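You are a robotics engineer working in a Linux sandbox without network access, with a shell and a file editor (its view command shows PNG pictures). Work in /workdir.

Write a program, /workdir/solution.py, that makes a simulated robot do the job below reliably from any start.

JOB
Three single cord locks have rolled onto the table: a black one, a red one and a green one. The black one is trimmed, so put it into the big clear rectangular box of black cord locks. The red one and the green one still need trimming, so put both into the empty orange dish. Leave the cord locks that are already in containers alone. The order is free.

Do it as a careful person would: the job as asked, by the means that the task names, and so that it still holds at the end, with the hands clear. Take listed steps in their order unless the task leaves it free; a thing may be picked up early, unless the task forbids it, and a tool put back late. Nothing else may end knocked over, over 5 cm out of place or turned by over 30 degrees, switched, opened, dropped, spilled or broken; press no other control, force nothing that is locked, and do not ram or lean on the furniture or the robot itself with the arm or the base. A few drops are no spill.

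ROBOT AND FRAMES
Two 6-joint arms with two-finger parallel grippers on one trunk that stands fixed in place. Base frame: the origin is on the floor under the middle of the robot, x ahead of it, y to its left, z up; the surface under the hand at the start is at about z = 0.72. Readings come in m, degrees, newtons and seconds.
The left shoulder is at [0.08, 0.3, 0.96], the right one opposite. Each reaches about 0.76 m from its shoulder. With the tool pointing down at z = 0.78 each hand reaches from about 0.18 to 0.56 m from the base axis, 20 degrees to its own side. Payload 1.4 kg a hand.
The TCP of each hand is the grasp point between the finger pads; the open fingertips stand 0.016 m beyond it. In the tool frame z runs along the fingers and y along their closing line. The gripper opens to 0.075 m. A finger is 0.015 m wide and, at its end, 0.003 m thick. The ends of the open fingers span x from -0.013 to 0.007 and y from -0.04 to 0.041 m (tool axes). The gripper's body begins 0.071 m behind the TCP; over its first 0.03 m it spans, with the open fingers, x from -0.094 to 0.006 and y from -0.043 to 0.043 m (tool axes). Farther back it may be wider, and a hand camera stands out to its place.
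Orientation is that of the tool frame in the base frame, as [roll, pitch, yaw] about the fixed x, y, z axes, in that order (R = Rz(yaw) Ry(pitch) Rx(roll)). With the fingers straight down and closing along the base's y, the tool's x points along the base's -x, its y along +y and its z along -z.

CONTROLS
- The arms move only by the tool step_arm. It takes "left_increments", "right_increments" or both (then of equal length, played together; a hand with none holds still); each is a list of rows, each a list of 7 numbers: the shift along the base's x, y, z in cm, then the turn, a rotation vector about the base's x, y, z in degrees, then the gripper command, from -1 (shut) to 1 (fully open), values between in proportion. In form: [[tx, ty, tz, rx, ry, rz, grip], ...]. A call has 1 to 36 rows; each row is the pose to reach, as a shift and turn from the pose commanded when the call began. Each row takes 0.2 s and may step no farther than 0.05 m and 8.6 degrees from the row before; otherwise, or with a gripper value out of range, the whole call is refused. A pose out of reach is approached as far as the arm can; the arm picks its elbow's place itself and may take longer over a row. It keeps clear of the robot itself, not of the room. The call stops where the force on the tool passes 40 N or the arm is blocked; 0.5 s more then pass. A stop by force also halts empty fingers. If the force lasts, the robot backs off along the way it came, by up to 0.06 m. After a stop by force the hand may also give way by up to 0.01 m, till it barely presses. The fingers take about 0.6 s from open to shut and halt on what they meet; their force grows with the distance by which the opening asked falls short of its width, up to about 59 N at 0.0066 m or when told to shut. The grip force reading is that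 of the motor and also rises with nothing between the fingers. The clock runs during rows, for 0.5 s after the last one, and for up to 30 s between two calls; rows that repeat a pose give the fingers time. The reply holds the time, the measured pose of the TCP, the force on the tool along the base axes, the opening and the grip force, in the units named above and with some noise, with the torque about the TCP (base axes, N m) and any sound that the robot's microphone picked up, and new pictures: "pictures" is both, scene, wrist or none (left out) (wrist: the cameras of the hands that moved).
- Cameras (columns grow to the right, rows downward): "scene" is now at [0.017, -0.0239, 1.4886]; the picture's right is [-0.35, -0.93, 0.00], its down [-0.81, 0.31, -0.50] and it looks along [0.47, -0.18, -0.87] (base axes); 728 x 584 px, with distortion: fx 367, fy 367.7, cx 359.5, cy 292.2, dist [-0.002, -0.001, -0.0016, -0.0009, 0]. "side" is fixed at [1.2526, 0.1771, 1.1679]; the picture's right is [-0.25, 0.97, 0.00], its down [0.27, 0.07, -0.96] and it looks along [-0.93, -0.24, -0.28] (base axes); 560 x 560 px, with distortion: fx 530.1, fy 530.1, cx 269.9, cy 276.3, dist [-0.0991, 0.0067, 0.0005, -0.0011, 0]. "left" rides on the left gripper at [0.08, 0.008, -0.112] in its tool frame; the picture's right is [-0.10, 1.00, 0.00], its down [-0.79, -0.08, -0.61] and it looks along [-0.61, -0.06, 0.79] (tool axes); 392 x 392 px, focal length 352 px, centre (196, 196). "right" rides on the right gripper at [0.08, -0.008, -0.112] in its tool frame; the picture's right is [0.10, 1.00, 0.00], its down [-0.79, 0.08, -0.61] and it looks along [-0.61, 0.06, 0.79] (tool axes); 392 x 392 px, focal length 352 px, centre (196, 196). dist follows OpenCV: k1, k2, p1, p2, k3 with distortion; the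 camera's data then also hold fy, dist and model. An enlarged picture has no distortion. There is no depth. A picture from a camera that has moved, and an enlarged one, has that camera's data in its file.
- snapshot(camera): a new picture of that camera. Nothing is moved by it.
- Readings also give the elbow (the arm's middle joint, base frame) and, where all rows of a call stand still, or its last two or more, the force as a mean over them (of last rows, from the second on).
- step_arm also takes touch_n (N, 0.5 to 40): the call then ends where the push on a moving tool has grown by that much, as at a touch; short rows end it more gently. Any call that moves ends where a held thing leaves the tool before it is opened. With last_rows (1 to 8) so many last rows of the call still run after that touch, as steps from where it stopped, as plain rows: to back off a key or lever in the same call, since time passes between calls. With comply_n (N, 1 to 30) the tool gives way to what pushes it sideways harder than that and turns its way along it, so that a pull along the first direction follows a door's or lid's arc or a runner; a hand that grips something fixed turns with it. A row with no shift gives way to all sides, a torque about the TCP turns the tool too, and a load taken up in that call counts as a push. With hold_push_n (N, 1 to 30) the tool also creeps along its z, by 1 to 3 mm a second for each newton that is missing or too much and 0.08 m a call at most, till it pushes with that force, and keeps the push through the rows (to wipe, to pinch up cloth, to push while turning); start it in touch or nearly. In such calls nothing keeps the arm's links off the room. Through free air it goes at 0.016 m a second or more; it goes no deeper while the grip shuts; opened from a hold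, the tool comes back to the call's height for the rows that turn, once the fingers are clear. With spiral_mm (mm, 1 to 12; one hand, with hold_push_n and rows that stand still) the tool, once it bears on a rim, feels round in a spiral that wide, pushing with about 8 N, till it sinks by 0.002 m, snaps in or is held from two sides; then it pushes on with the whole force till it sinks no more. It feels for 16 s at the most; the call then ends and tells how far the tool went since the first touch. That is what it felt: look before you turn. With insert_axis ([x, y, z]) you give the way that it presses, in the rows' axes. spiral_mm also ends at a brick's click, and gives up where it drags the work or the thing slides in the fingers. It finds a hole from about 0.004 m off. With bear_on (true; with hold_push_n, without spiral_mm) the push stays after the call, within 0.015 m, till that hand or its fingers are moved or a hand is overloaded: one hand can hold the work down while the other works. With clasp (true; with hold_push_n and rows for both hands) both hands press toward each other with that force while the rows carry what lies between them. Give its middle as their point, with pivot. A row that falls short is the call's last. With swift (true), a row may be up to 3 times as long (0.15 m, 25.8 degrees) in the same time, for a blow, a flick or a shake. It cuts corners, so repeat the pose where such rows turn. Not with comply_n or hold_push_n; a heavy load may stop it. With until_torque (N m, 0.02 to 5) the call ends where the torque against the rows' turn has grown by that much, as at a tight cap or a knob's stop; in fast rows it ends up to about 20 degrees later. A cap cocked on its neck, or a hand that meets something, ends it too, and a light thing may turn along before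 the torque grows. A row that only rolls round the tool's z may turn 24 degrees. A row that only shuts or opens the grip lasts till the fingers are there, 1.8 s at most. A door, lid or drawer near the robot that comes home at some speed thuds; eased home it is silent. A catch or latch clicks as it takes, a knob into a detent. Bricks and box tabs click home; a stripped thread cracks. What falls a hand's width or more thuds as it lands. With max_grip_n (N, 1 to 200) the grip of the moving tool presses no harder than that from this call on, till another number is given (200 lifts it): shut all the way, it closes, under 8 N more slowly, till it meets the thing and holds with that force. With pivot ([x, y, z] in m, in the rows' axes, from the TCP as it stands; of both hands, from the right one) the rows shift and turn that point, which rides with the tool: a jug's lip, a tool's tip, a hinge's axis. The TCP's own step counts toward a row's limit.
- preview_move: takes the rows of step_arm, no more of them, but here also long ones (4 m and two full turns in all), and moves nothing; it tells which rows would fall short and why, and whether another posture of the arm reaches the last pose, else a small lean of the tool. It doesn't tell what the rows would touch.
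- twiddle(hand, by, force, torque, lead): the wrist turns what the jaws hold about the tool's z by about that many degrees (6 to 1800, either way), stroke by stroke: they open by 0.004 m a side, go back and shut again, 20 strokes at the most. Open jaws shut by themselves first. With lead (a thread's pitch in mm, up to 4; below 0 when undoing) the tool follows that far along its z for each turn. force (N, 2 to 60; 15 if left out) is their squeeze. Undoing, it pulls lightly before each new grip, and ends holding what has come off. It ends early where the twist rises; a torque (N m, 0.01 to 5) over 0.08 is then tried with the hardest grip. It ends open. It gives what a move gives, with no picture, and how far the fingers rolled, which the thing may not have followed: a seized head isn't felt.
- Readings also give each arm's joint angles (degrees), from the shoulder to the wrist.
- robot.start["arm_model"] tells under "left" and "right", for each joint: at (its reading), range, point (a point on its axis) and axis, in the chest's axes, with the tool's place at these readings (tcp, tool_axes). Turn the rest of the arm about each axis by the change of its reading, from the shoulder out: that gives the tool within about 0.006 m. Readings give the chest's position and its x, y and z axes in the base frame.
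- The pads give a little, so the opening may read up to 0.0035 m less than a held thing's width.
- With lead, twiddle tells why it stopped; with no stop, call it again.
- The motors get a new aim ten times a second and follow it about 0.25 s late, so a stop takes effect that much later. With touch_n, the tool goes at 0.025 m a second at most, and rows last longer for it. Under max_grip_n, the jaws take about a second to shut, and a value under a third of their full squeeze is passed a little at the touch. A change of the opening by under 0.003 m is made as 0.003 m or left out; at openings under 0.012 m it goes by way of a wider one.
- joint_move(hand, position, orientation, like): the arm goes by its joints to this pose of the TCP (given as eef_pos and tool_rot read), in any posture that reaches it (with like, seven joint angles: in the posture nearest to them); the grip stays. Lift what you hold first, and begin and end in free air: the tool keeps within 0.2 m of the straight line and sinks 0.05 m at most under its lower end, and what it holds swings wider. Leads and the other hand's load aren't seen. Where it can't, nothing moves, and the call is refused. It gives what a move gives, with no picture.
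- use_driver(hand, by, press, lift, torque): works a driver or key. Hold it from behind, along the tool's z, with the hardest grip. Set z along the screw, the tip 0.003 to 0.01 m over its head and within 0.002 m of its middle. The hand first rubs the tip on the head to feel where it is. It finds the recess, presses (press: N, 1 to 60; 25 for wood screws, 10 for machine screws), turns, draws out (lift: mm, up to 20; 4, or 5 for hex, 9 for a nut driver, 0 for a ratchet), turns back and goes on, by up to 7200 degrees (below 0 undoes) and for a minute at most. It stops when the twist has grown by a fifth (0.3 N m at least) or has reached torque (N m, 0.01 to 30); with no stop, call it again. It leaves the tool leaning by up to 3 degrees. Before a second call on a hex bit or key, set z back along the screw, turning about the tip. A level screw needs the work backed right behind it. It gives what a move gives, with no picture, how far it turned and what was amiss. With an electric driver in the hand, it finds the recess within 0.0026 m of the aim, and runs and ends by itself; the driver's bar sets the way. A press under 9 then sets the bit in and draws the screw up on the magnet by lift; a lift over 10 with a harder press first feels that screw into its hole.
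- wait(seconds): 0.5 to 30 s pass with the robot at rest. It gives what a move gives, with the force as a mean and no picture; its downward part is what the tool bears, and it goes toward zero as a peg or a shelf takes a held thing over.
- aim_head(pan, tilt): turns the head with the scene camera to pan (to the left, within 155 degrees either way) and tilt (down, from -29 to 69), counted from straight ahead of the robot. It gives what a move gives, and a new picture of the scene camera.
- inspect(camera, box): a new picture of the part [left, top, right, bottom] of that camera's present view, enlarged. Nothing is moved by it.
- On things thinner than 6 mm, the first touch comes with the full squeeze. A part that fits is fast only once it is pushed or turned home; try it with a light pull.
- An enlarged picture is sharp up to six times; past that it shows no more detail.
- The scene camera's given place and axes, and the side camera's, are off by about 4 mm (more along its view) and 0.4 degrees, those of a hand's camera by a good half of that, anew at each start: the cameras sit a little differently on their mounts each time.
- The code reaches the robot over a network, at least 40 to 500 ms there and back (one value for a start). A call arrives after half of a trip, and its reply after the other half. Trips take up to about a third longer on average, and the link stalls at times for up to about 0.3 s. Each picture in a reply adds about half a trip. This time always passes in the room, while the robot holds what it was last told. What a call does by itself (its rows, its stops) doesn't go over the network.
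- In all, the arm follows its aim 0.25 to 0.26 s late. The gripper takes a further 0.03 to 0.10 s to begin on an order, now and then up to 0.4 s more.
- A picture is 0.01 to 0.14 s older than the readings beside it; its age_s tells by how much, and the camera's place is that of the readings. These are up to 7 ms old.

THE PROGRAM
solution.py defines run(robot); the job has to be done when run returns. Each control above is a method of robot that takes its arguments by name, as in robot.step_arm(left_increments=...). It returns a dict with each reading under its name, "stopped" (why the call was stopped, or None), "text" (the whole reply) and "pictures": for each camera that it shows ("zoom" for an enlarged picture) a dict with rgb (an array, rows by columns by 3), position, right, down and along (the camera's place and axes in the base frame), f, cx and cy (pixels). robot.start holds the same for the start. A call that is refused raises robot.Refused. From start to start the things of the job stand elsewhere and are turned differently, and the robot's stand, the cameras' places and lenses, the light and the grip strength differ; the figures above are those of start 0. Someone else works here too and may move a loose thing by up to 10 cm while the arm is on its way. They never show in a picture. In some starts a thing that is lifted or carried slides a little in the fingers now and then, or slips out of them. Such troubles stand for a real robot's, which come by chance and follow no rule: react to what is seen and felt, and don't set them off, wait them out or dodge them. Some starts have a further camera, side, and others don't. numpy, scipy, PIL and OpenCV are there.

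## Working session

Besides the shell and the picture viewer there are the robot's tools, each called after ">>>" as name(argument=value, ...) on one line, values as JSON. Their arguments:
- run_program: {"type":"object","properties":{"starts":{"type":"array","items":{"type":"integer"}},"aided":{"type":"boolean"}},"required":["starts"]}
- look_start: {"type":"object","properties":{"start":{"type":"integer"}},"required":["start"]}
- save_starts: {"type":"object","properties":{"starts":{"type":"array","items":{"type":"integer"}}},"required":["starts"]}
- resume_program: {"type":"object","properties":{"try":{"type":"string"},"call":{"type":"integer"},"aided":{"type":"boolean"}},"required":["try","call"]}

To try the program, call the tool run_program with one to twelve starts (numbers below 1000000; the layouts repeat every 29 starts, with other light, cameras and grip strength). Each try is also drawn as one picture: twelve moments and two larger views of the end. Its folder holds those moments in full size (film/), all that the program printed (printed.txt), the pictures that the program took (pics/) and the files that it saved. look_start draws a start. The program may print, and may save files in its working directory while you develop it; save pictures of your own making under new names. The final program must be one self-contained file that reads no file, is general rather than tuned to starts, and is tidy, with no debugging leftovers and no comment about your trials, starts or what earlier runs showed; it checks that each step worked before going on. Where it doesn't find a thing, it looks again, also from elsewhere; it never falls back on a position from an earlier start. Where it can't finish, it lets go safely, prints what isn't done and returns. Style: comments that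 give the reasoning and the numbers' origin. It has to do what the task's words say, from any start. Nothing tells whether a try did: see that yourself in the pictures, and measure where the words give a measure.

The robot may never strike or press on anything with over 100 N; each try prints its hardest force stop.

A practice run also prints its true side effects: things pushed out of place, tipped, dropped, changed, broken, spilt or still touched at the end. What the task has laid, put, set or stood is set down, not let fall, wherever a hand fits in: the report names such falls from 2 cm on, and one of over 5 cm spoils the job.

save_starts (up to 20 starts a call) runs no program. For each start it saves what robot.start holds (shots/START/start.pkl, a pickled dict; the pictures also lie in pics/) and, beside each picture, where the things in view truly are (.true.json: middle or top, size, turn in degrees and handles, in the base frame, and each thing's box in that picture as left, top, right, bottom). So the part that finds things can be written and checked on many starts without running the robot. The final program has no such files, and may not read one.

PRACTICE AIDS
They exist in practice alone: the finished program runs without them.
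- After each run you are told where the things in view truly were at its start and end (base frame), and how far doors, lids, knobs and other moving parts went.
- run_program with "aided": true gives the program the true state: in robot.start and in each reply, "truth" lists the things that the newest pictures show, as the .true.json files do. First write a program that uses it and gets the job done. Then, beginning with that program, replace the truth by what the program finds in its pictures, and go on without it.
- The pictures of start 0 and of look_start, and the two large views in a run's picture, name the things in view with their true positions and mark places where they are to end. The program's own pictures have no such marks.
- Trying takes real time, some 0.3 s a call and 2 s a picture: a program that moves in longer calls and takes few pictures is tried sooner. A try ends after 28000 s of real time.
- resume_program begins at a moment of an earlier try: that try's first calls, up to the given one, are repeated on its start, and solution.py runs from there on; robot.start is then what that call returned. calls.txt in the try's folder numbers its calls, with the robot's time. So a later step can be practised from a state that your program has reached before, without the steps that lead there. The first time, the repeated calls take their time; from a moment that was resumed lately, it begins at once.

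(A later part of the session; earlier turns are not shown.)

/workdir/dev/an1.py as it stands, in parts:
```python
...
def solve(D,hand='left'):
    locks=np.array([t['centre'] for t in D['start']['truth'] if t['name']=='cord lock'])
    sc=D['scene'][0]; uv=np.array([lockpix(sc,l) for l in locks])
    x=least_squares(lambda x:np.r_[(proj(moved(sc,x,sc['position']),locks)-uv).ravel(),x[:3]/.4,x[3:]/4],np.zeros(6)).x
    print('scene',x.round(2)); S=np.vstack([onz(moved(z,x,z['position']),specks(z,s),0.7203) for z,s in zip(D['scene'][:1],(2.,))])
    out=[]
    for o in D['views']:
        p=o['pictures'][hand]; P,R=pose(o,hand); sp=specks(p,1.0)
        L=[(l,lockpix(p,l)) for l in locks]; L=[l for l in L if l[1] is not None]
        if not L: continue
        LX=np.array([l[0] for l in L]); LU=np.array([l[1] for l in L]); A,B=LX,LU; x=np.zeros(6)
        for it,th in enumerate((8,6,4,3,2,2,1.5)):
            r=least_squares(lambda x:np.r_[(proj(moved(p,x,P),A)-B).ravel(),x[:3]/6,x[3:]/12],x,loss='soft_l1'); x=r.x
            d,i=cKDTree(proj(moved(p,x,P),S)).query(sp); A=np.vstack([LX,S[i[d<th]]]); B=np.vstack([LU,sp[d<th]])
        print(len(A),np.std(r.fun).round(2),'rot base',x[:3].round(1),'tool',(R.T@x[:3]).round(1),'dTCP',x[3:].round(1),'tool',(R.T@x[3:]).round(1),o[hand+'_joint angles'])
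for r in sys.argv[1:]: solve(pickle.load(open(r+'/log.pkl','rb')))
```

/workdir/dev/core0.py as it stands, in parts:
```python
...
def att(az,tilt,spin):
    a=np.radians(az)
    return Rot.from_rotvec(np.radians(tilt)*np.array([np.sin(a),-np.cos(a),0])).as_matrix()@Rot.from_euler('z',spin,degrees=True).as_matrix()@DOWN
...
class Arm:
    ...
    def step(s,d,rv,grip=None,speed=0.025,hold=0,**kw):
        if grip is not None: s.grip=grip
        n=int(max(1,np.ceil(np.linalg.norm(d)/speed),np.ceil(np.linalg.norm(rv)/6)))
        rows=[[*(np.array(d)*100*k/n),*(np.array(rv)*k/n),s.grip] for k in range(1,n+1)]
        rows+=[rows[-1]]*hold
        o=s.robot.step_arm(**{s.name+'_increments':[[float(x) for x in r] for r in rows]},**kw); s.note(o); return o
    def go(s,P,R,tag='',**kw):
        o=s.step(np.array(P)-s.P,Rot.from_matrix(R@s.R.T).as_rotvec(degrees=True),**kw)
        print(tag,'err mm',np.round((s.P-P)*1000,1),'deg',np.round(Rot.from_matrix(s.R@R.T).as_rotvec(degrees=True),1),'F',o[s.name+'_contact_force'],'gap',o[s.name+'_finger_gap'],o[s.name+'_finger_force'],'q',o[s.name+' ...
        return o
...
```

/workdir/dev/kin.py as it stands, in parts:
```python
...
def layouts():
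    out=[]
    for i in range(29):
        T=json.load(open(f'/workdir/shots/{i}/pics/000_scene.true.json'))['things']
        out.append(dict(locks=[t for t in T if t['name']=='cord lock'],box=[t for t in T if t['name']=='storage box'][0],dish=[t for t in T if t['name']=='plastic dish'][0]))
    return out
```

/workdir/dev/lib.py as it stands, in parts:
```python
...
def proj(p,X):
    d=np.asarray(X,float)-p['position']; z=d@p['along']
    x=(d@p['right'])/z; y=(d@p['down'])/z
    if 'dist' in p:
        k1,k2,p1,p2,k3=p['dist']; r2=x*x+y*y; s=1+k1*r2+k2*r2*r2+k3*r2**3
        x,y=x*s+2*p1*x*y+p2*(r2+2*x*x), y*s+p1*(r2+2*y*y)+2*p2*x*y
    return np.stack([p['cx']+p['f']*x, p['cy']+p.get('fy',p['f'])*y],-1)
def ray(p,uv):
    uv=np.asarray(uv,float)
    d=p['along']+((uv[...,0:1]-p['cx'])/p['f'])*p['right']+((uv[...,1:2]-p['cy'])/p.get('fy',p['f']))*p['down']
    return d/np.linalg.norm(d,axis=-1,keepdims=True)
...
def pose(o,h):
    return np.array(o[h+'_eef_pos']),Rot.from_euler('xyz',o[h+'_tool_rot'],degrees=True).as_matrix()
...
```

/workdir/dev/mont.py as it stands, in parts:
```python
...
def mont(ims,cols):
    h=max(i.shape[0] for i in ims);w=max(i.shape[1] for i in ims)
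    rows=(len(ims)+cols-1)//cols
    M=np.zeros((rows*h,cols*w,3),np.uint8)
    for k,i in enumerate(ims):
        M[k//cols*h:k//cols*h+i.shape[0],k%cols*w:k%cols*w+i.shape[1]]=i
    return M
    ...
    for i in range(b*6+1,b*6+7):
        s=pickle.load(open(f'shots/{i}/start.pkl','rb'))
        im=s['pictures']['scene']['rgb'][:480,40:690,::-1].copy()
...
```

View /workdir/dev/a.png

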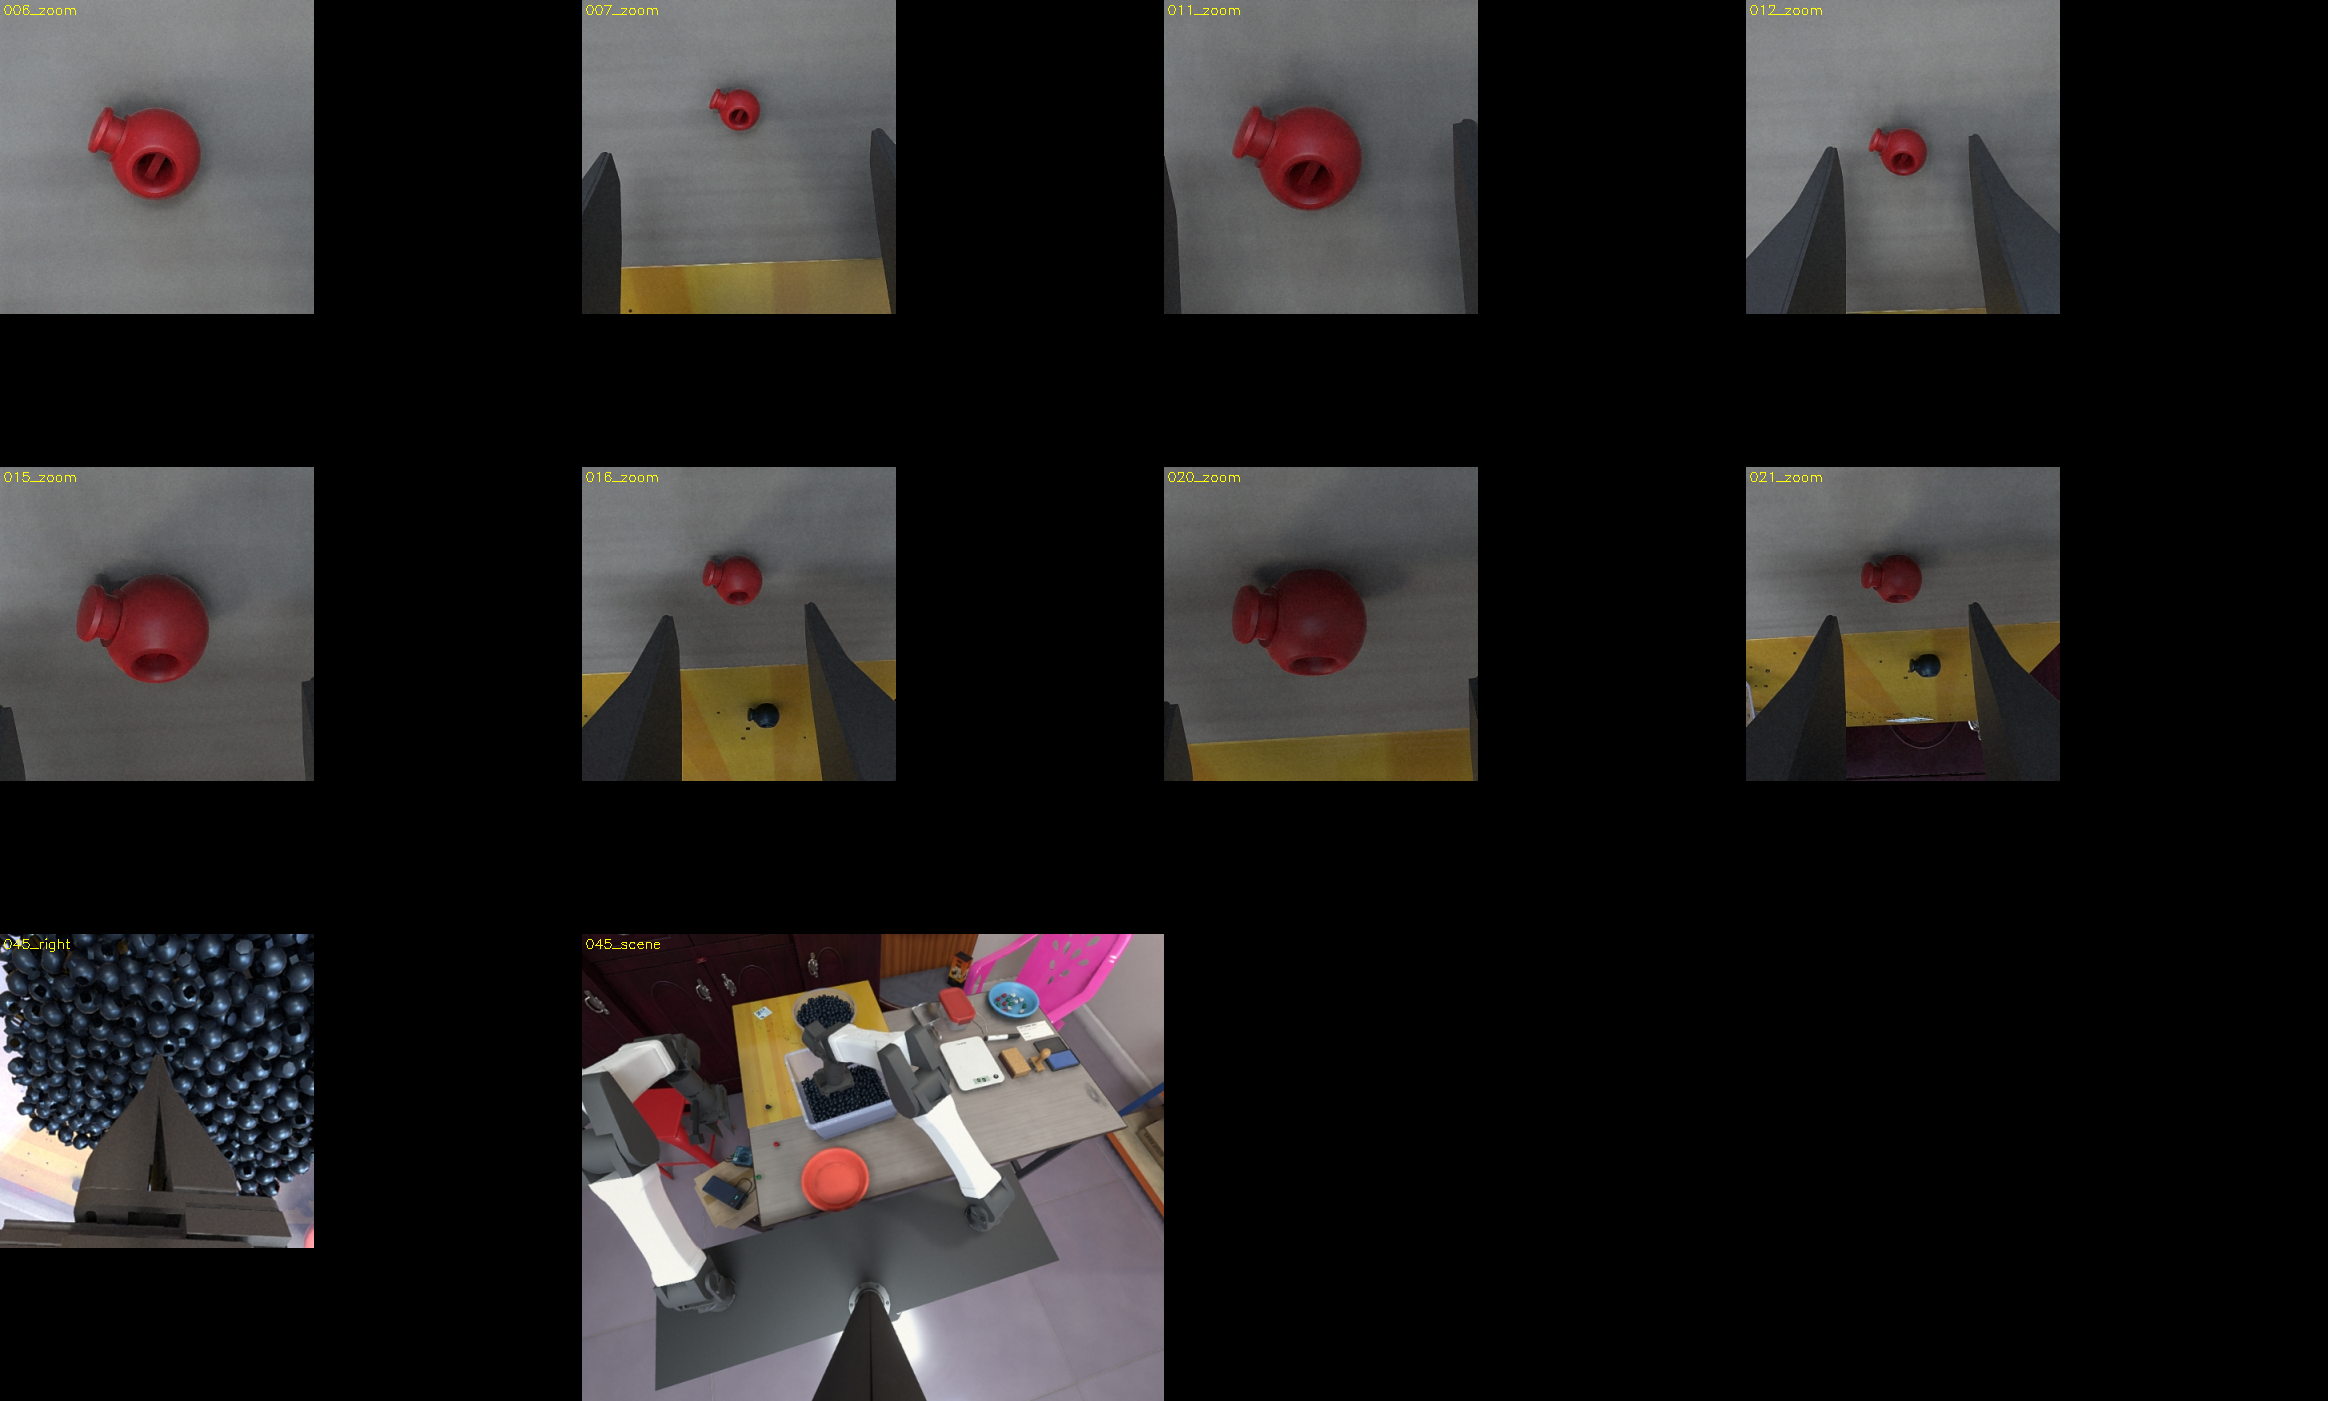

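```bash
cd /workdir; cat > dev/e3.py <<'E'
import sys
def creep(A,n,dz=.003):
    out=[]
    for i in range(n):
        o=A.step([0,0,-dz],[0,0,0],hold=2); F=o[A.name+'_contact_force']; out.append('%.1f:%.1f'%(A.P[2]*1000,F[2]))
        if F[2]>12 or o['stopped']: break
    print(' '.join(out),F,o[A.name+'_wrist_torque'],o['stopped'])
def run(robot):
    sys.stdout=open('out.txt','w')
    s=robot.start; T=s['truth']; locks=[t for t in T if t['name']=='cord lock']
    box=[t for t in T if t['name']=='storage box'][0]; sc=s['pictures']['scene']
    A=Arm(robot,'left'); B=Arm(robot,'right')
    x,y,_=locks[1]['centre']
    for dx,t in ((.05,0),(.1,25),(.24,42)):
        A.go((x+dx,y,.78),att(0,t,0),'#',grip=-.2); A.go((x+dx,y,.755),att(0,t,0),'#');A.go((x+dx,y,.755),att(0,t,0),'#')
        creep(A,16); A.step([0,0,.04],[0,0,0])
    A.go((x,y+.1,.85),att(0,0,0),'#')
    bx,by,_=box['centre']
    B.go((.42,-.28,.93),att(0,10,90),'#',grip=-1)
    for dx,dy in [(0,0),(-.04,.02),(0.04,-.03),(-.06,-.05)]:
        R=att(20,14,100)
        B.go((bx+dx,by+dy,.9 if (dx,dy)==(0,0) else .81),R,'#'); B.go((bx+dx,by+dy,.80),R,'#');B.go((bx+dx,by+dy,.795),R,'#')
        creep(B,25)
        if dx==0: robot.snapshot(camera='right')
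        B.go((bx+dx,by+dy,.82),R,'#')
    B.go((bx+dx,by+dy,.91),R,'#')
    sys.stdout.flush()
E
cat dev/core0.py dev/e3.py > solution.py
```

```text
(no output)
```

>>> run_program(starts=[16], aided=true)

```text
start 16: the program ran to its end; ended at 240 s after 177 calls; force stops 0; side effects: none; picture: runs/008_start16/film.png
truly, at the start (base frame, m): cord lock middle [0.611, 0.173, 0.726], turned -109.0 degrees; storage box middle [0.561, -0.096, 0.788], turned -85.0 degrees; cord lock middle [0.462, 0.167, 0.726], turned -120.0 degrees; plastic dish middle [0.288, 0.01, 0.739], turned 180.0 degrees; cord lock middle [0.365, 0.234, 0.726], turned 94.0 degrees; green cord lock plunger middle [0.365, 0.241, 0.726], slid to -0.0 (shut 0.0, open 0.003); red cord lock plunger middle [0.458, 0.161, 0.726], slid to -0.0 (shut 0.0, open 0.003); power bank plug middle [0.377, 0.356, 0.548], turned 136.0 degrees; power lead middle [0.451, 0.311, 0.547]; record key middle [0.512, 0.317, 0.561], slid to -0.0 (shut 0.0, open 0.001); carrying loop middle [0.44, 0.35, 0.535]; kitchen scale middle [0.595, -0.565, 0.729], turned -90.0 degrees; recorder fan middle [0.54, 0.334, 0.553], turned to 0.0 degrees (shut 0.0, open 360.0); power bank middle [0.424, 0.421, 0.54], turned 136.0 degrees; recorder plug middle [0.543, 0.29, 0.55], turned 156.0 degrees; data recorder middle [0.548, 0.333, 0.54], turned 156.0 degrees
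truly, at the end (base frame, m): cord lock middle [0.611, 0.173, 0.726], turned -109.0 degrees; storage box middle [0.555, -0.097, 0.788], turned -84.0 degrees; cord lock middle [0.462, 0.167, 0.726], turned -120.0 degrees; plastic dish middle [0.288, 0.01, 0.739], turned 180.0 degrees; cord lock middle [0.365, 0.234, 0.726], turned 94.0 degrees; green cord lock plunger middle [0.365, 0.241, 0.726], slid to -0.0 (shut 0.0, open 0.003); red cord lock plunger middle [0.458, 0.161, 0.726], slid to -0.0 (shut 0.0, open 0.003); record key middle [0.512, 0.317, 0.561], slid to -0.0 (shut 0.0, open 0.001); power lead middle [0.451, 0.311, 0.547]; recorder plug middle [0.543, 0.29, 0.55], turned 156.0 degrees; recorder fan middle [0.54, 0.334, 0.553], turned to 0.0 degrees (shut 0.0, open 360.0); power bank plug middle [0.377, 0.356, 0.548], turned 136.0 degrees; carrying loop middle [0.44, 0.35, 0.535]; data recorder middle [0.548, 0.333, 0.54], turned 156.0 degrees; power bank middle [0.424, 0.421, 0.54], turned 136.0 degrees; camera lead middle [0.573, 0.404, 0.506]
truly, parts that move: green cord lock plunger slides from 0 (shut) to 3 (open) mm: -0 at the start, -0 to -0 on the way, -0 at the end; red cord lock plunger slides from 0 (shut) to 3 (open) mm: -0 at the start, -0 to -0 on the way, -0 at the end; record key slides from 0 (shut) to 1 (open) mm: -0 at the start, -0 to -0 on the way, -0 at the end; recorder fan turns from 0 (shut) to 360 (open) degrees: 0 at the start, 0 to 0 on the way, 0 at the end
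```

```bash
cd /workdir; r=$(ls -d runs/*start16|tail -1); grep -v '^#' $r/out.txt
```

```text
750.1:1.4 749.0:1.4 743.3:0.5 742.9:1.1 740.7:2.0 737.4:2.1 736.5:2.6 736.4:3.1 736.2:4.8 736.1:5.7 735.8:6.0 735.7:7.6 735.5:8.8 735.4:9.4 735.3:10.8 735.2:10.5 [-1.8, 0.4, 10.5] [0.11, -0.05, 0.05] None
748.9:1.3 745.6:1.6 743.3:1.3 740.4:0.9 737.7:1.3 737.1:3.0 737.0:4.8 736.7:5.5 736.6:7.3 736.6:9.4 736.4:9.4 736.2:11.8 736.1:12.1 [-10.4, 2.5, 12.1] [0.1, 0.0, 0.09] None
752.2:1.3 749.4:2.1 746.0:1.9 738.0:0.9 738.0:2.0 737.1:2.6 736.9:3.7 736.7:4.9 736.6:4.4 736.5:5.2 736.2:7.0 736.1:5.7 735.8:8.4 735.8:7.9 735.5:9.0 735.5:9.9 [-8.5, 0.5, 9.9] [0.03, 0.1, 0.12] None
792.0:1.5 788.5:0.9 786.2:1.8 781.7:1.1 779.3:1.4 777.0:1.6 773.2:0.1 772.4:2.3 770.2:2.3 767.9:1.5 763.9:2.0 760.9:2.9 759.2:2.9 757.2:1.9 754.2:2.8 750.3:2.8 750.0:3.3 748.8:3.3 747.8:4.2 746.8:5.7 745.5:5.1 744.2:6.0 740.8:4.6 739.9:6.8 739.7:7.4 [-5.9, -2.3, 7.4] [0.13, 0.06, 0.02] None
799.4:2.4 797.7:1.7 794.1:2.1 790.2:1.0 787.9:0.9 784.4:1.5 781.9:1.6 778.1:0.7 776.5:1.2 774.6:2.6 772.1:2.7 769.4:2.7 766.8:2.2 764.2:1.9 761.9:2.0 757.9:2.1 754.3:1.7 752.0:2.3 749.7:1.3 748.1:2.8 746.6:2.6 743.4:3.7 741.9:4.3 740.4:5.2 740.2:5.1 [-1.4, -2.1, 5.1] [0.08, 0.12, 0.02] None
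790.5:0.3 787.5:1.9 785.2:1.0 780.4:1.0 777.9:0.7 775.7:2.4 775.2:2.7 773.7:2.0 770.0:1.9 765.2:0.9 763.2:2.3 762.1:2.2 759.2:1.6 755.8:2.2 753.6:2.5 752.0:2.7 750.4:2.7 749.0:3.3 747.7:3.4 746.3:4.1 743.2:2.7 740.3:4.8 740.2:4.2 739.9:6.1 739.6:7.9 [-7.6, -3.1, 7.9] [0.09, 0.08, 0.02] None
792.8:3.2 792.3:2.9 786.5:2.2 784.6:2.9 782.0:2.0 779.3:1.6 775.9:1.6 773.3:1.4 771.2:2.2 768.4:1.9 764.8:1.7 762.7:3.0 759.1:2.6 757.3:2.7 754.2:2.2 751.9:3.1 750.6:4.7 749.5:4.3 748.0:5.3 747.3:5.5 745.4:6.7 744.7:6.3 743.8:7.4 741.8:8.0 740.6:7.8 [-3.8, -1.6, 7.8] [-0.48, -0.01, -0.15] None
```

```bash
cd /workdir; python3 - <<'E'
import sys; sys.path.insert(0,'dev')
from lib import *; from mont import mont
ims=[]
for i in (0,29,1,30,2,31,5,9,13,14,18,27):
    s=pickle.load(open(f'shots/{i}/start.pkl','rb')); p=s['pictures']['right']; P,R=pose(s,'right')
    im=cv2.resize(p['rgb'][120:200,80:320,::-1],None,fx=2,fy=2,interpolation=cv2.INTER_CUBIC)
    for y in (-.0375,.0375):
      for x in (-.007,.007):
        u=(proj(p,P+R@[x,y,.016])-[80,120])*2; cv2.circle(im,(int(u[0]),int(u[1])),1,(0,255,255),-1)
    cv2.putText(im,'%d f=%.0f'%(i,p['f']),(150,20),0,.5,(0,255,255),1)
    ims.append(im)
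    print(i,(R.T@(p['position']-P)).round(4),(R.T@p['along']).round(3),(R.T@p['right']).round(3),p['f'],p['cx'],'dist' in p)
cv2.imwrite('dev/a.png',mont(ims,3))
E
```

```text
0 [ 0.0792 -0.008  -0.1124] [-0.611  0.06   0.789] [ 0.097  0.995 -0.001] 351.9 196.0 False
29 [ 0.0798 -0.0079 -0.1123] [-0.609  0.06   0.791] [ 0.097  0.995 -0.001] 351.9 196.0 False
1 [ 0.0798 -0.0081 -0.1125] [-0.61  0.06  0.79] [0.098 0.995 0.   ] 351.9 196.0 False
30 [ 0.0796 -0.0077 -0.1123] [-0.608  0.059  0.792] [ 0.096  0.995 -0.001] 351.9 196.0 False
2 [ 0.0794 -0.0083 -0.1125] [-0.61   0.061  0.79 ] [ 0.097  0.995 -0.002] 351.9 196.0 False
31 [ 0.0791 -0.008  -0.1125] [-0.612  0.058  0.789] [0.097 0.995 0.002] 351.9 196.0 False
5 [ 0.0795 -0.0075 -0.1123] [-0.61   0.059  0.791] [ 0.095  0.995 -0.002] 351.9 196.0 False
9 [ 0.0798 -0.0078 -0.1124] [-0.608  0.061  0.791] [ 0.098  0.995 -0.001] 351.9 196.0 False
13 [ 0.0798 -0.0076 -0.1124] [-0.61   0.059  0.79 ] [0.097 0.995 0.   ] 351.9 196.0 False
14 [ 0.0797 -0.0078 -0.1126] [-0.609  0.059  0.791] [0.097 0.995 0.001] 351.9 196.0 False
18 [ 0.0796 -0.0077 -0.1124] [-0.609  0.06   0.791] [0.099 0.995 0.001] 351.9 196.0 False
27 [ 0.0794 -0.0081 -0.1125] [-0.61  0.06  0.79] [ 0.097  0.995 -0.   ] 351.9 196.0 False
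```

View /workdir/dev/a.png

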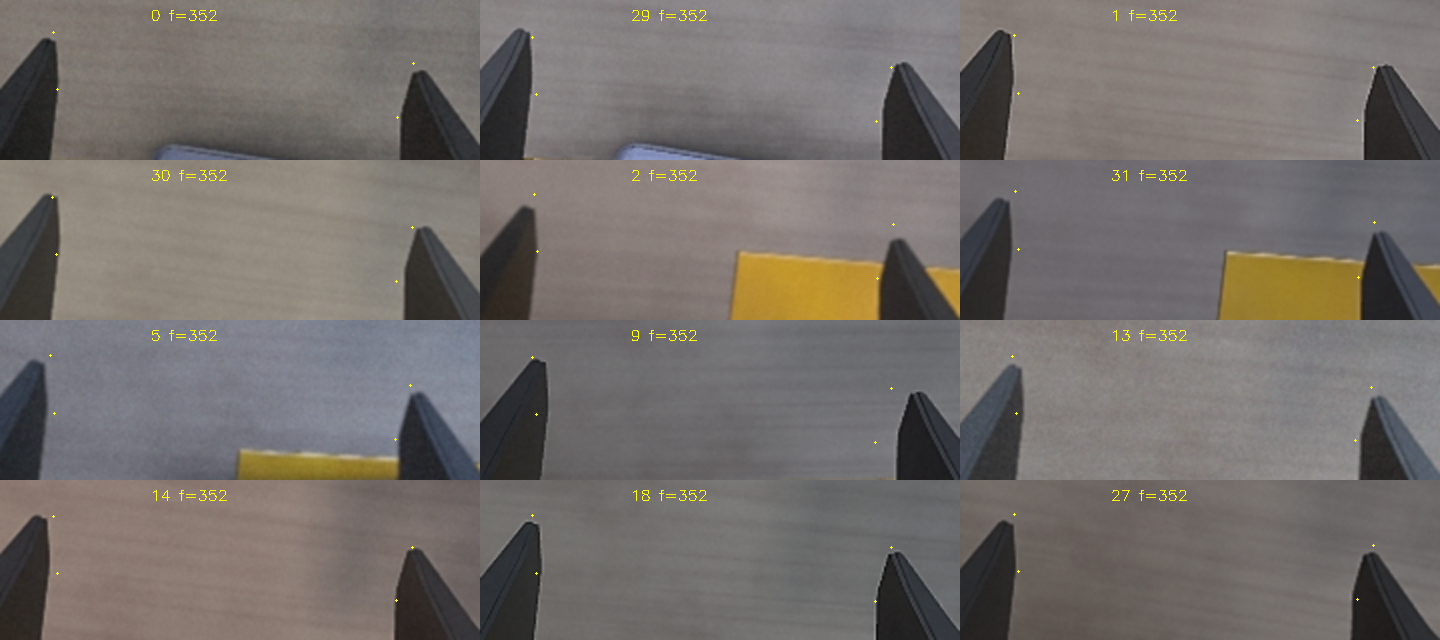

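```bash
cd /workdir; python3 - <<'E'
import sys; sys.path.insert(0,'dev')
from lib import *; from mont import mont
np.set_printoptions(suppress=True,linewidth=150)
# view each finger in the plane of its inner face; align all starts by ECC and average
out=[]
for sg in (-1,1):
    stack=[];sh=[]
    for i in range(40):
        s=pickle.load(open(f'shots/{i}/start.pkl','rb')); p=s['pictures']['right']; P,R=pose(s,'right')
        u=proj(p,P+R@[0,sg*.0375,.016])-0.5
        M=np.array([[1/6,0,u[0]-25],[0,1/6,u[1]-25]])
        g=cv2.warpAffine(p['rgb'][...,0].astype(np.float32),M,(300,360),flags=cv2.INTER_CUBIC|cv2.WARP_INVERSE_MAP)
        bg=np.median(g[:60]); g=np.clip((g/bg-0.45)/0.4,0,1); stack.append(g)
    ref=stack[18]; al=[]
    for g in stack:
        r=cv2.matchTemplate(g,ref[60:260,80:220],cv2.TM_CCOEFF_NORMED); _,m,_,l=cv2.minMaxLoc(r); sh.append((l[0]-80,l[1]-60,m))
    sh=np.array(sh); ok=sh[:,2]>.9; mean=sh[ok,:2].mean(0); print(ok.sum(),sh[ok].std(0)/6)
    avg=np.mean([cv2.warpAffine(g,np.array([[1,0,mean[0]-a],[0,1,mean[1]-b]]),(300,360),borderMode=cv2.BORDER_REPLICATE) for g,(a,b,m) in zip(stack,sh) if m>.9],0)
    c=max(cv2.findContours((avg<.5).astype(np.uint8),0,1)[0],key=len); poly=cv2.approxPolyDP(c,1.5,True)[:,0]
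    im=cv2.cvtColor((avg*255).astype(np.uint8),cv2.COLOR_GRAY2BGR)
    for q in poly:
        cv2.circle(im,tuple(int(v) for v in q),3,(0,0,255),-1)
        d=R.T@ray(p,q/6+u-25+.5); c0=np.array([.0796,-.0079,-.1124])
        print(q,'on y',((c0+d*(sg*.0375-c0[1])/d[1])*1000).round(1),'on z',((c0+d*(.016-c0[2])/d[2])*1000).round(1),'on x',((c0+d*(.007-c0[0])/d[0])*1000).round(1))
    out.append(im)
cv2.imwrite('dev/a.png',mont(out,2))
E
```

```text
40 [3.1436002  3.28024389 0.0021853 ]
[143  90] on y [  6.1 -37.5  13.8] on z [  4.8 -38.   16. ] on x [  7.  -37.1  12.3]
[133  88] on y [  7.8 -37.5  11.1] on z [  4.9 -38.7  16. ] on x [  7.  -37.8  12.4]
[123  81] on y [  9.7 -37.5   8.5] on z [  5.4 -39.3  16. ] on x [  7.  -38.7  13.2]
[113  81] on y [ 11.1 -37.5   5.9] on z [  5.3 -40.   16. ] on x [  7.  -39.3  13.1]
[106  84] on y [ 11.9 -37.5   4.2] on z [  5.  -40.5  16. ] on x [  7.  -39.7  12.6]
[ 23 182] on y [ 16.6 -37.5 -15. ] on z [ -3.5 -46.9  16. ] on x [  7.  -42.   -0.2]
[  0 206] on y [ 17.8 -37.5 -19.3] on z [ -5.7 -48.7  16. ] on x [  7.  -42.7  -3.1]
[  0 359] on y [ 10.1 -37.5 -22.3] on z [-19.4 -50.1  16. ] on x [  7.  -38.8 -18.3]
[140 359] on y [-12.  -37.5   7.5] on z [-18.4 -39.6  16. ] on x [  7.  -31.4 -17.3]
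[154 221] on y [ -4.9 -37.5  14.5] on z [ -5.9 -37.8  16. ] on x [  7.  -33.3  -3.3]
[147  97] on y [  5.  -37.5  14.9] on z [  4.3 -37.8  16. ] on x [  7.  -36.7  11.4]
38 [3.46035955 3.02973364 0.00245673]
[182  96] on y [ 6.2 37.5 13.6] on z [ 4.8 38.4 16. ] on x [ 7.  37.  12.1]
[178 103] on y [ 5.4 37.5 14. ] on z [ 4.2 38.2 16. ] on x [ 7.  36.5 11.2]
[147 210] on y [-3.7 37.5 13.8] on z [-5.1 38.3 16. ] on x [ 7.  31.7 -2.4]
[144 242] on y [-5.6 37.5 12.5] on z [-8.  38.8 16. ] on x [ 7.  30.8 -6. ]
[142 359] on y [-11.3  37.5   5.9] on z [-19.   41.4  16. ] on x [  7.   28.4 -17.9]
[299 359] on y [  7.6  37.5 -17.5] on z [-17.8  53.5  16. ] on x [  7.   37.9 -16.7]
[299 202] on y [ 13.7  37.5 -10.4] on z [-3.3 49.3 16. ] on x [ 7.  42.1 -0. ]
[221  96] on y [10.5 37.5  6.5] on z [ 5.  41.1 16. ] on x [ 7.  39.8 12.6]
[208  90] on y [ 9.4 37.5  9.1] on z [ 5.4 40.1 16. ] on x [ 7.  39.1 13.3]
[202  90] on y [ 8.7 37.5 10.2] on z [ 5.4 39.7 16. ] on x [ 7.  38.6 13.2]
[193  96] on y [ 7.4 37.5 11.5] on z [ 4.8 39.1 16. ] on x [ 7.  37.8 12.3]
```

View /workdir/dev/a.png

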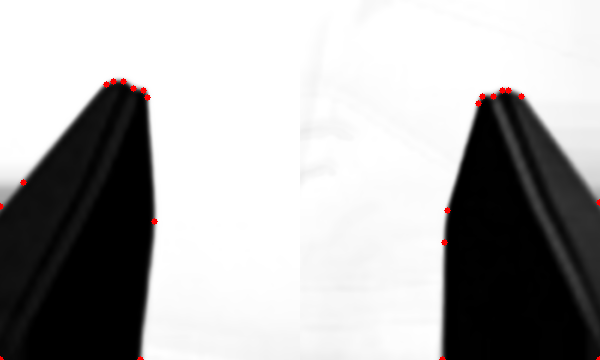

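```bash
cd /workdir; mkdir -p src; cat > src/b_kin.py <<'E'

# ---------------------------------------------------------------- arm geometry

SIDE = {"left": 1, "right": -1}
# From robot.start["arm_model"]: upper arm, forearm, pitch joint to wrist
# centre, wrist centre to TCP along the tool's z and along its x.
UPPER, FORE, WRIST, HAND, HAND_X = 0.264, 0.2522, 0.074, 0.1664, 0.044
SPAN = 0.5145  # shoulder to pitch joint at the most: just short of straight
UP = np.array([0.0, 0.0, 1.0])


def dot(a, b):
    return (a * b).sum(-1)


def turret(side):
    """Where the arm's upright first axis stands, at the shoulder's height."""
    return np.array([0.06, 0.3 * SIDE[side], 0.96])


def in_plane(azimuth, elevation):
    return np.stack([np.cos(elevation) * np.cos(azimuth),
                     np.cos(elevation) * np.sin(azimuth), np.sin(elevation)], -1)


def forward(side, q):
    """Tool pose for q = (turret, shoulder, elbow, pitch, yaw, roll) in radians.

    Also gives the elbow, the pitch joint and the wrist centre.
    """
    azimuth, yaw, roll = q[..., 0], q[..., 4:5], q[..., 5:6]
    slope = np.cumsum(q[..., 1:4], -1)
    out, link = in_plane(azimuth, 0 * azimuth), in_plane(azimuth, slope[..., 2])
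    across = np.cross(UP, out)
    elbow = turret(side) + 0.02 * out + UPPER * in_plane(azimuth, slope[..., 0])
    pitch = elbow + FORE * in_plane(azimuth, slope[..., 1])
    wrist = pitch + WRIST * link
    z = np.cos(yaw) * link + np.sin(yaw) * across
    x = np.cross(across, link)
    x = np.cos(roll) * x + np.sin(roll) * np.cross(z, x)
    rot = np.stack([x, np.cross(z, x), z], -1)
    return wrist + HAND_X * x + HAND * z, rot, (elbow, pitch, wrist)


def inverse(side, pos, rot):
    """Joint angles (elbow up) and whether the pose is in reach.

    A pose that is too far is drawn in toward the shoulder's upright axis.
    """
    x, z = rot[..., 0], rot[..., 2]
    wrist = pos - HAND_X * x - HAND * z - turret(side)
    azimuth = np.arctan2(wrist[..., 1], wrist[..., 0])
    out = in_plane(azimuth, 0 * azimuth)
    across = np.cross(UP, out)
    slope = np.arctan2(z[..., 2], dot(z, out))
    slope = np.where(slope > np.pi / 2, slope - 2 * np.pi, slope)
    link = in_plane(azimuth, slope)
    x0 = np.cross(across, link)
    pitch = wrist - WRIST * link - 0.02 * out
    far, high = dot(pitch, out), pitch[..., 2]
    limit = np.sqrt(np.maximum(SPAN ** 2 - high ** 2, 0))
    in_span = far <= limit
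    far = np.minimum(far, limit)
    span2 = far ** 2 + high ** 2
    elbow = -np.arccos(np.clip((span2 - UPPER ** 2 - FORE ** 2) / (2 * UPPER * FORE), -1, 1))
    shoulder = np.arctan2(high, far) - np.arctan2(FORE * np.sin(elbow), UPPER + FORE * np.cos(elbow))
    q = np.stack([azimuth, shoulder, elbow, slope - shoulder - elbow,
                  np.arcsin(np.clip(dot(z, across), -1, 1)),
                  np.arctan2(dot(x, np.cross(z, x0)), dot(x, x0))], -1)
    # The pitch joint's range is -74..102 degrees as counted here, the roll's
    # +-118; a few degrees are kept for the errors of the readings.
    deg = np.degrees(q)
    return q, in_span & (deg[..., 3] > -96) & (deg[..., 3] < 68) & (abs(deg[..., 5]) < 112)


def attitude(azimuth, lean, roll):
    """Tool axes with the fingers leaning from straight down toward an azimuth.

    Degrees. At roll 0 the closing line is level and the camera is underneath.
    """
    angles = np.stack(np.broadcast_arrays(azimuth, 180.0 - np.asarray(lean), roll), -1)
    rot = Rotation.from_euler("ZYZ", angles.reshape(-1, 3), degrees=True).as_matrix()
    return rot.reshape(angles.shape[:-1] + (3, 3))
E
python3 - <<'E'
import sys; sys.path.insert(0,'dev')
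import re
from lib import *
Rotation=Rot
exec(open('src/b_kin.py').read())
src=open('dev/an1.py').read().split('for r in sys.argv')[0].replace("        print(len(A)","        out.append((P,R,x)); continue\n        print(len(A)")+"    return out\n"
exec(src)
for r in ('runs/006_start10','runs/006_start39'):
    out=solve(pickle.load(open(r+'/log.pkl','rb')))
    P=np.array([o[0] for o in out]);R=np.array([o[1] for o in out]);X=np.array([o[2] for o in out])
    q,ok=inverse('left',P,R); P0,R0,_=forward('left',q); print(abs(P0-P).max(),abs(R0-R).max(),np.degrees(q[0]))
    def res(p,sag):
        d=np.radians(p[:6])+0*q
        _,_,(E,J,W)=forward('left',q)
        if sag:
            h=lambda A:np.hypot(*(A-turret('left'))[:,:2].T)
            d[:,1]+=np.radians(p[15])*(h(W)-.45)/.1; d[:,2]+=np.radians(p[16])*(h(W)-h(E)-.25)/.1; d[:,3]+=np.radians(p[17])*(h(P)-h(J))/.1
        P1,R1,_=forward('left',q+d)
        rv=Rot.from_matrix(R1@R0.transpose(0,2,1)).as_rotvec(degrees=True)+R@p[12:15]
        dp=(P1-P0)*1000+p[6:9]+R@p[9:12]
        return np.r_[((rv-X[:,:3])/.15).ravel(),((dp-X[:,3:])/.5).ravel(),p[:6]/4,p[6:9]/4,p[9:12]/2,p[12:15]/.25,p[15:]/1]
    for sag in (0,1):
        s=least_squares(res,np.zeros(18),args=(sag,)); n=len(P)*3
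        print(s.x.round(1),'rms deg',s.fun[:n].std()*.15,'mm',s.fun[n:2*n].std()*.5)
E
```

```text
scene [-0.18 -0.22 -0.29  4.24 -0.73 -2.22]
2.220446049250313e-16 5.551115123125783e-16 [ -15.74547828   24.74876957  -11.22506454 -102.067703     -0.0051243   -15.74065621]
[ -0.5   0.5   0.8   1.3   1.8  -2.2 -11.2   0.6  -6.8   0.7   1.2  -1.8  -0.2  -0.2  -0.    0.    0.    0. ] rms deg 0.12294189956413334 mm 0.7547614962931244
[ -0.5   0.7   0.8   1.1   1.8  -2.2 -10.8   0.4  -8.    0.8   1.3  -1.3  -0.3  -0.2  -0.   -0.1   0.3  -0.2] rms deg 0.11735389714952504 mm 0.7483123493307553
scene [-0.19 -0.46 -0.05  4.1  -0.8   0.09]
3.3306690738754696e-16 3.3306690738754696e-16 [ -15.79832403   25.26666447  -12.55857062 -101.15590824    0.02614308  -15.89273358]
[ -0.9   0.    1.2   1.5   2.2  -2.3 -13.    4.3  -5.3   1.3  -0.2  -1.9  -0.1  -0.2  -0.    0.    0.    0. ] rms deg 0.11513884755918402 mm 0.8353000494459215
[ -0.9   0.6   1.1   1.1   2.1  -2.3 -12.1   4.   -7.9   1.4  -0.1  -1.3  -0.1  -0.2  -0.   -0.2   0.5  -0.3] rms deg 0.10770986451350682 mm 0.8172148142479895
```

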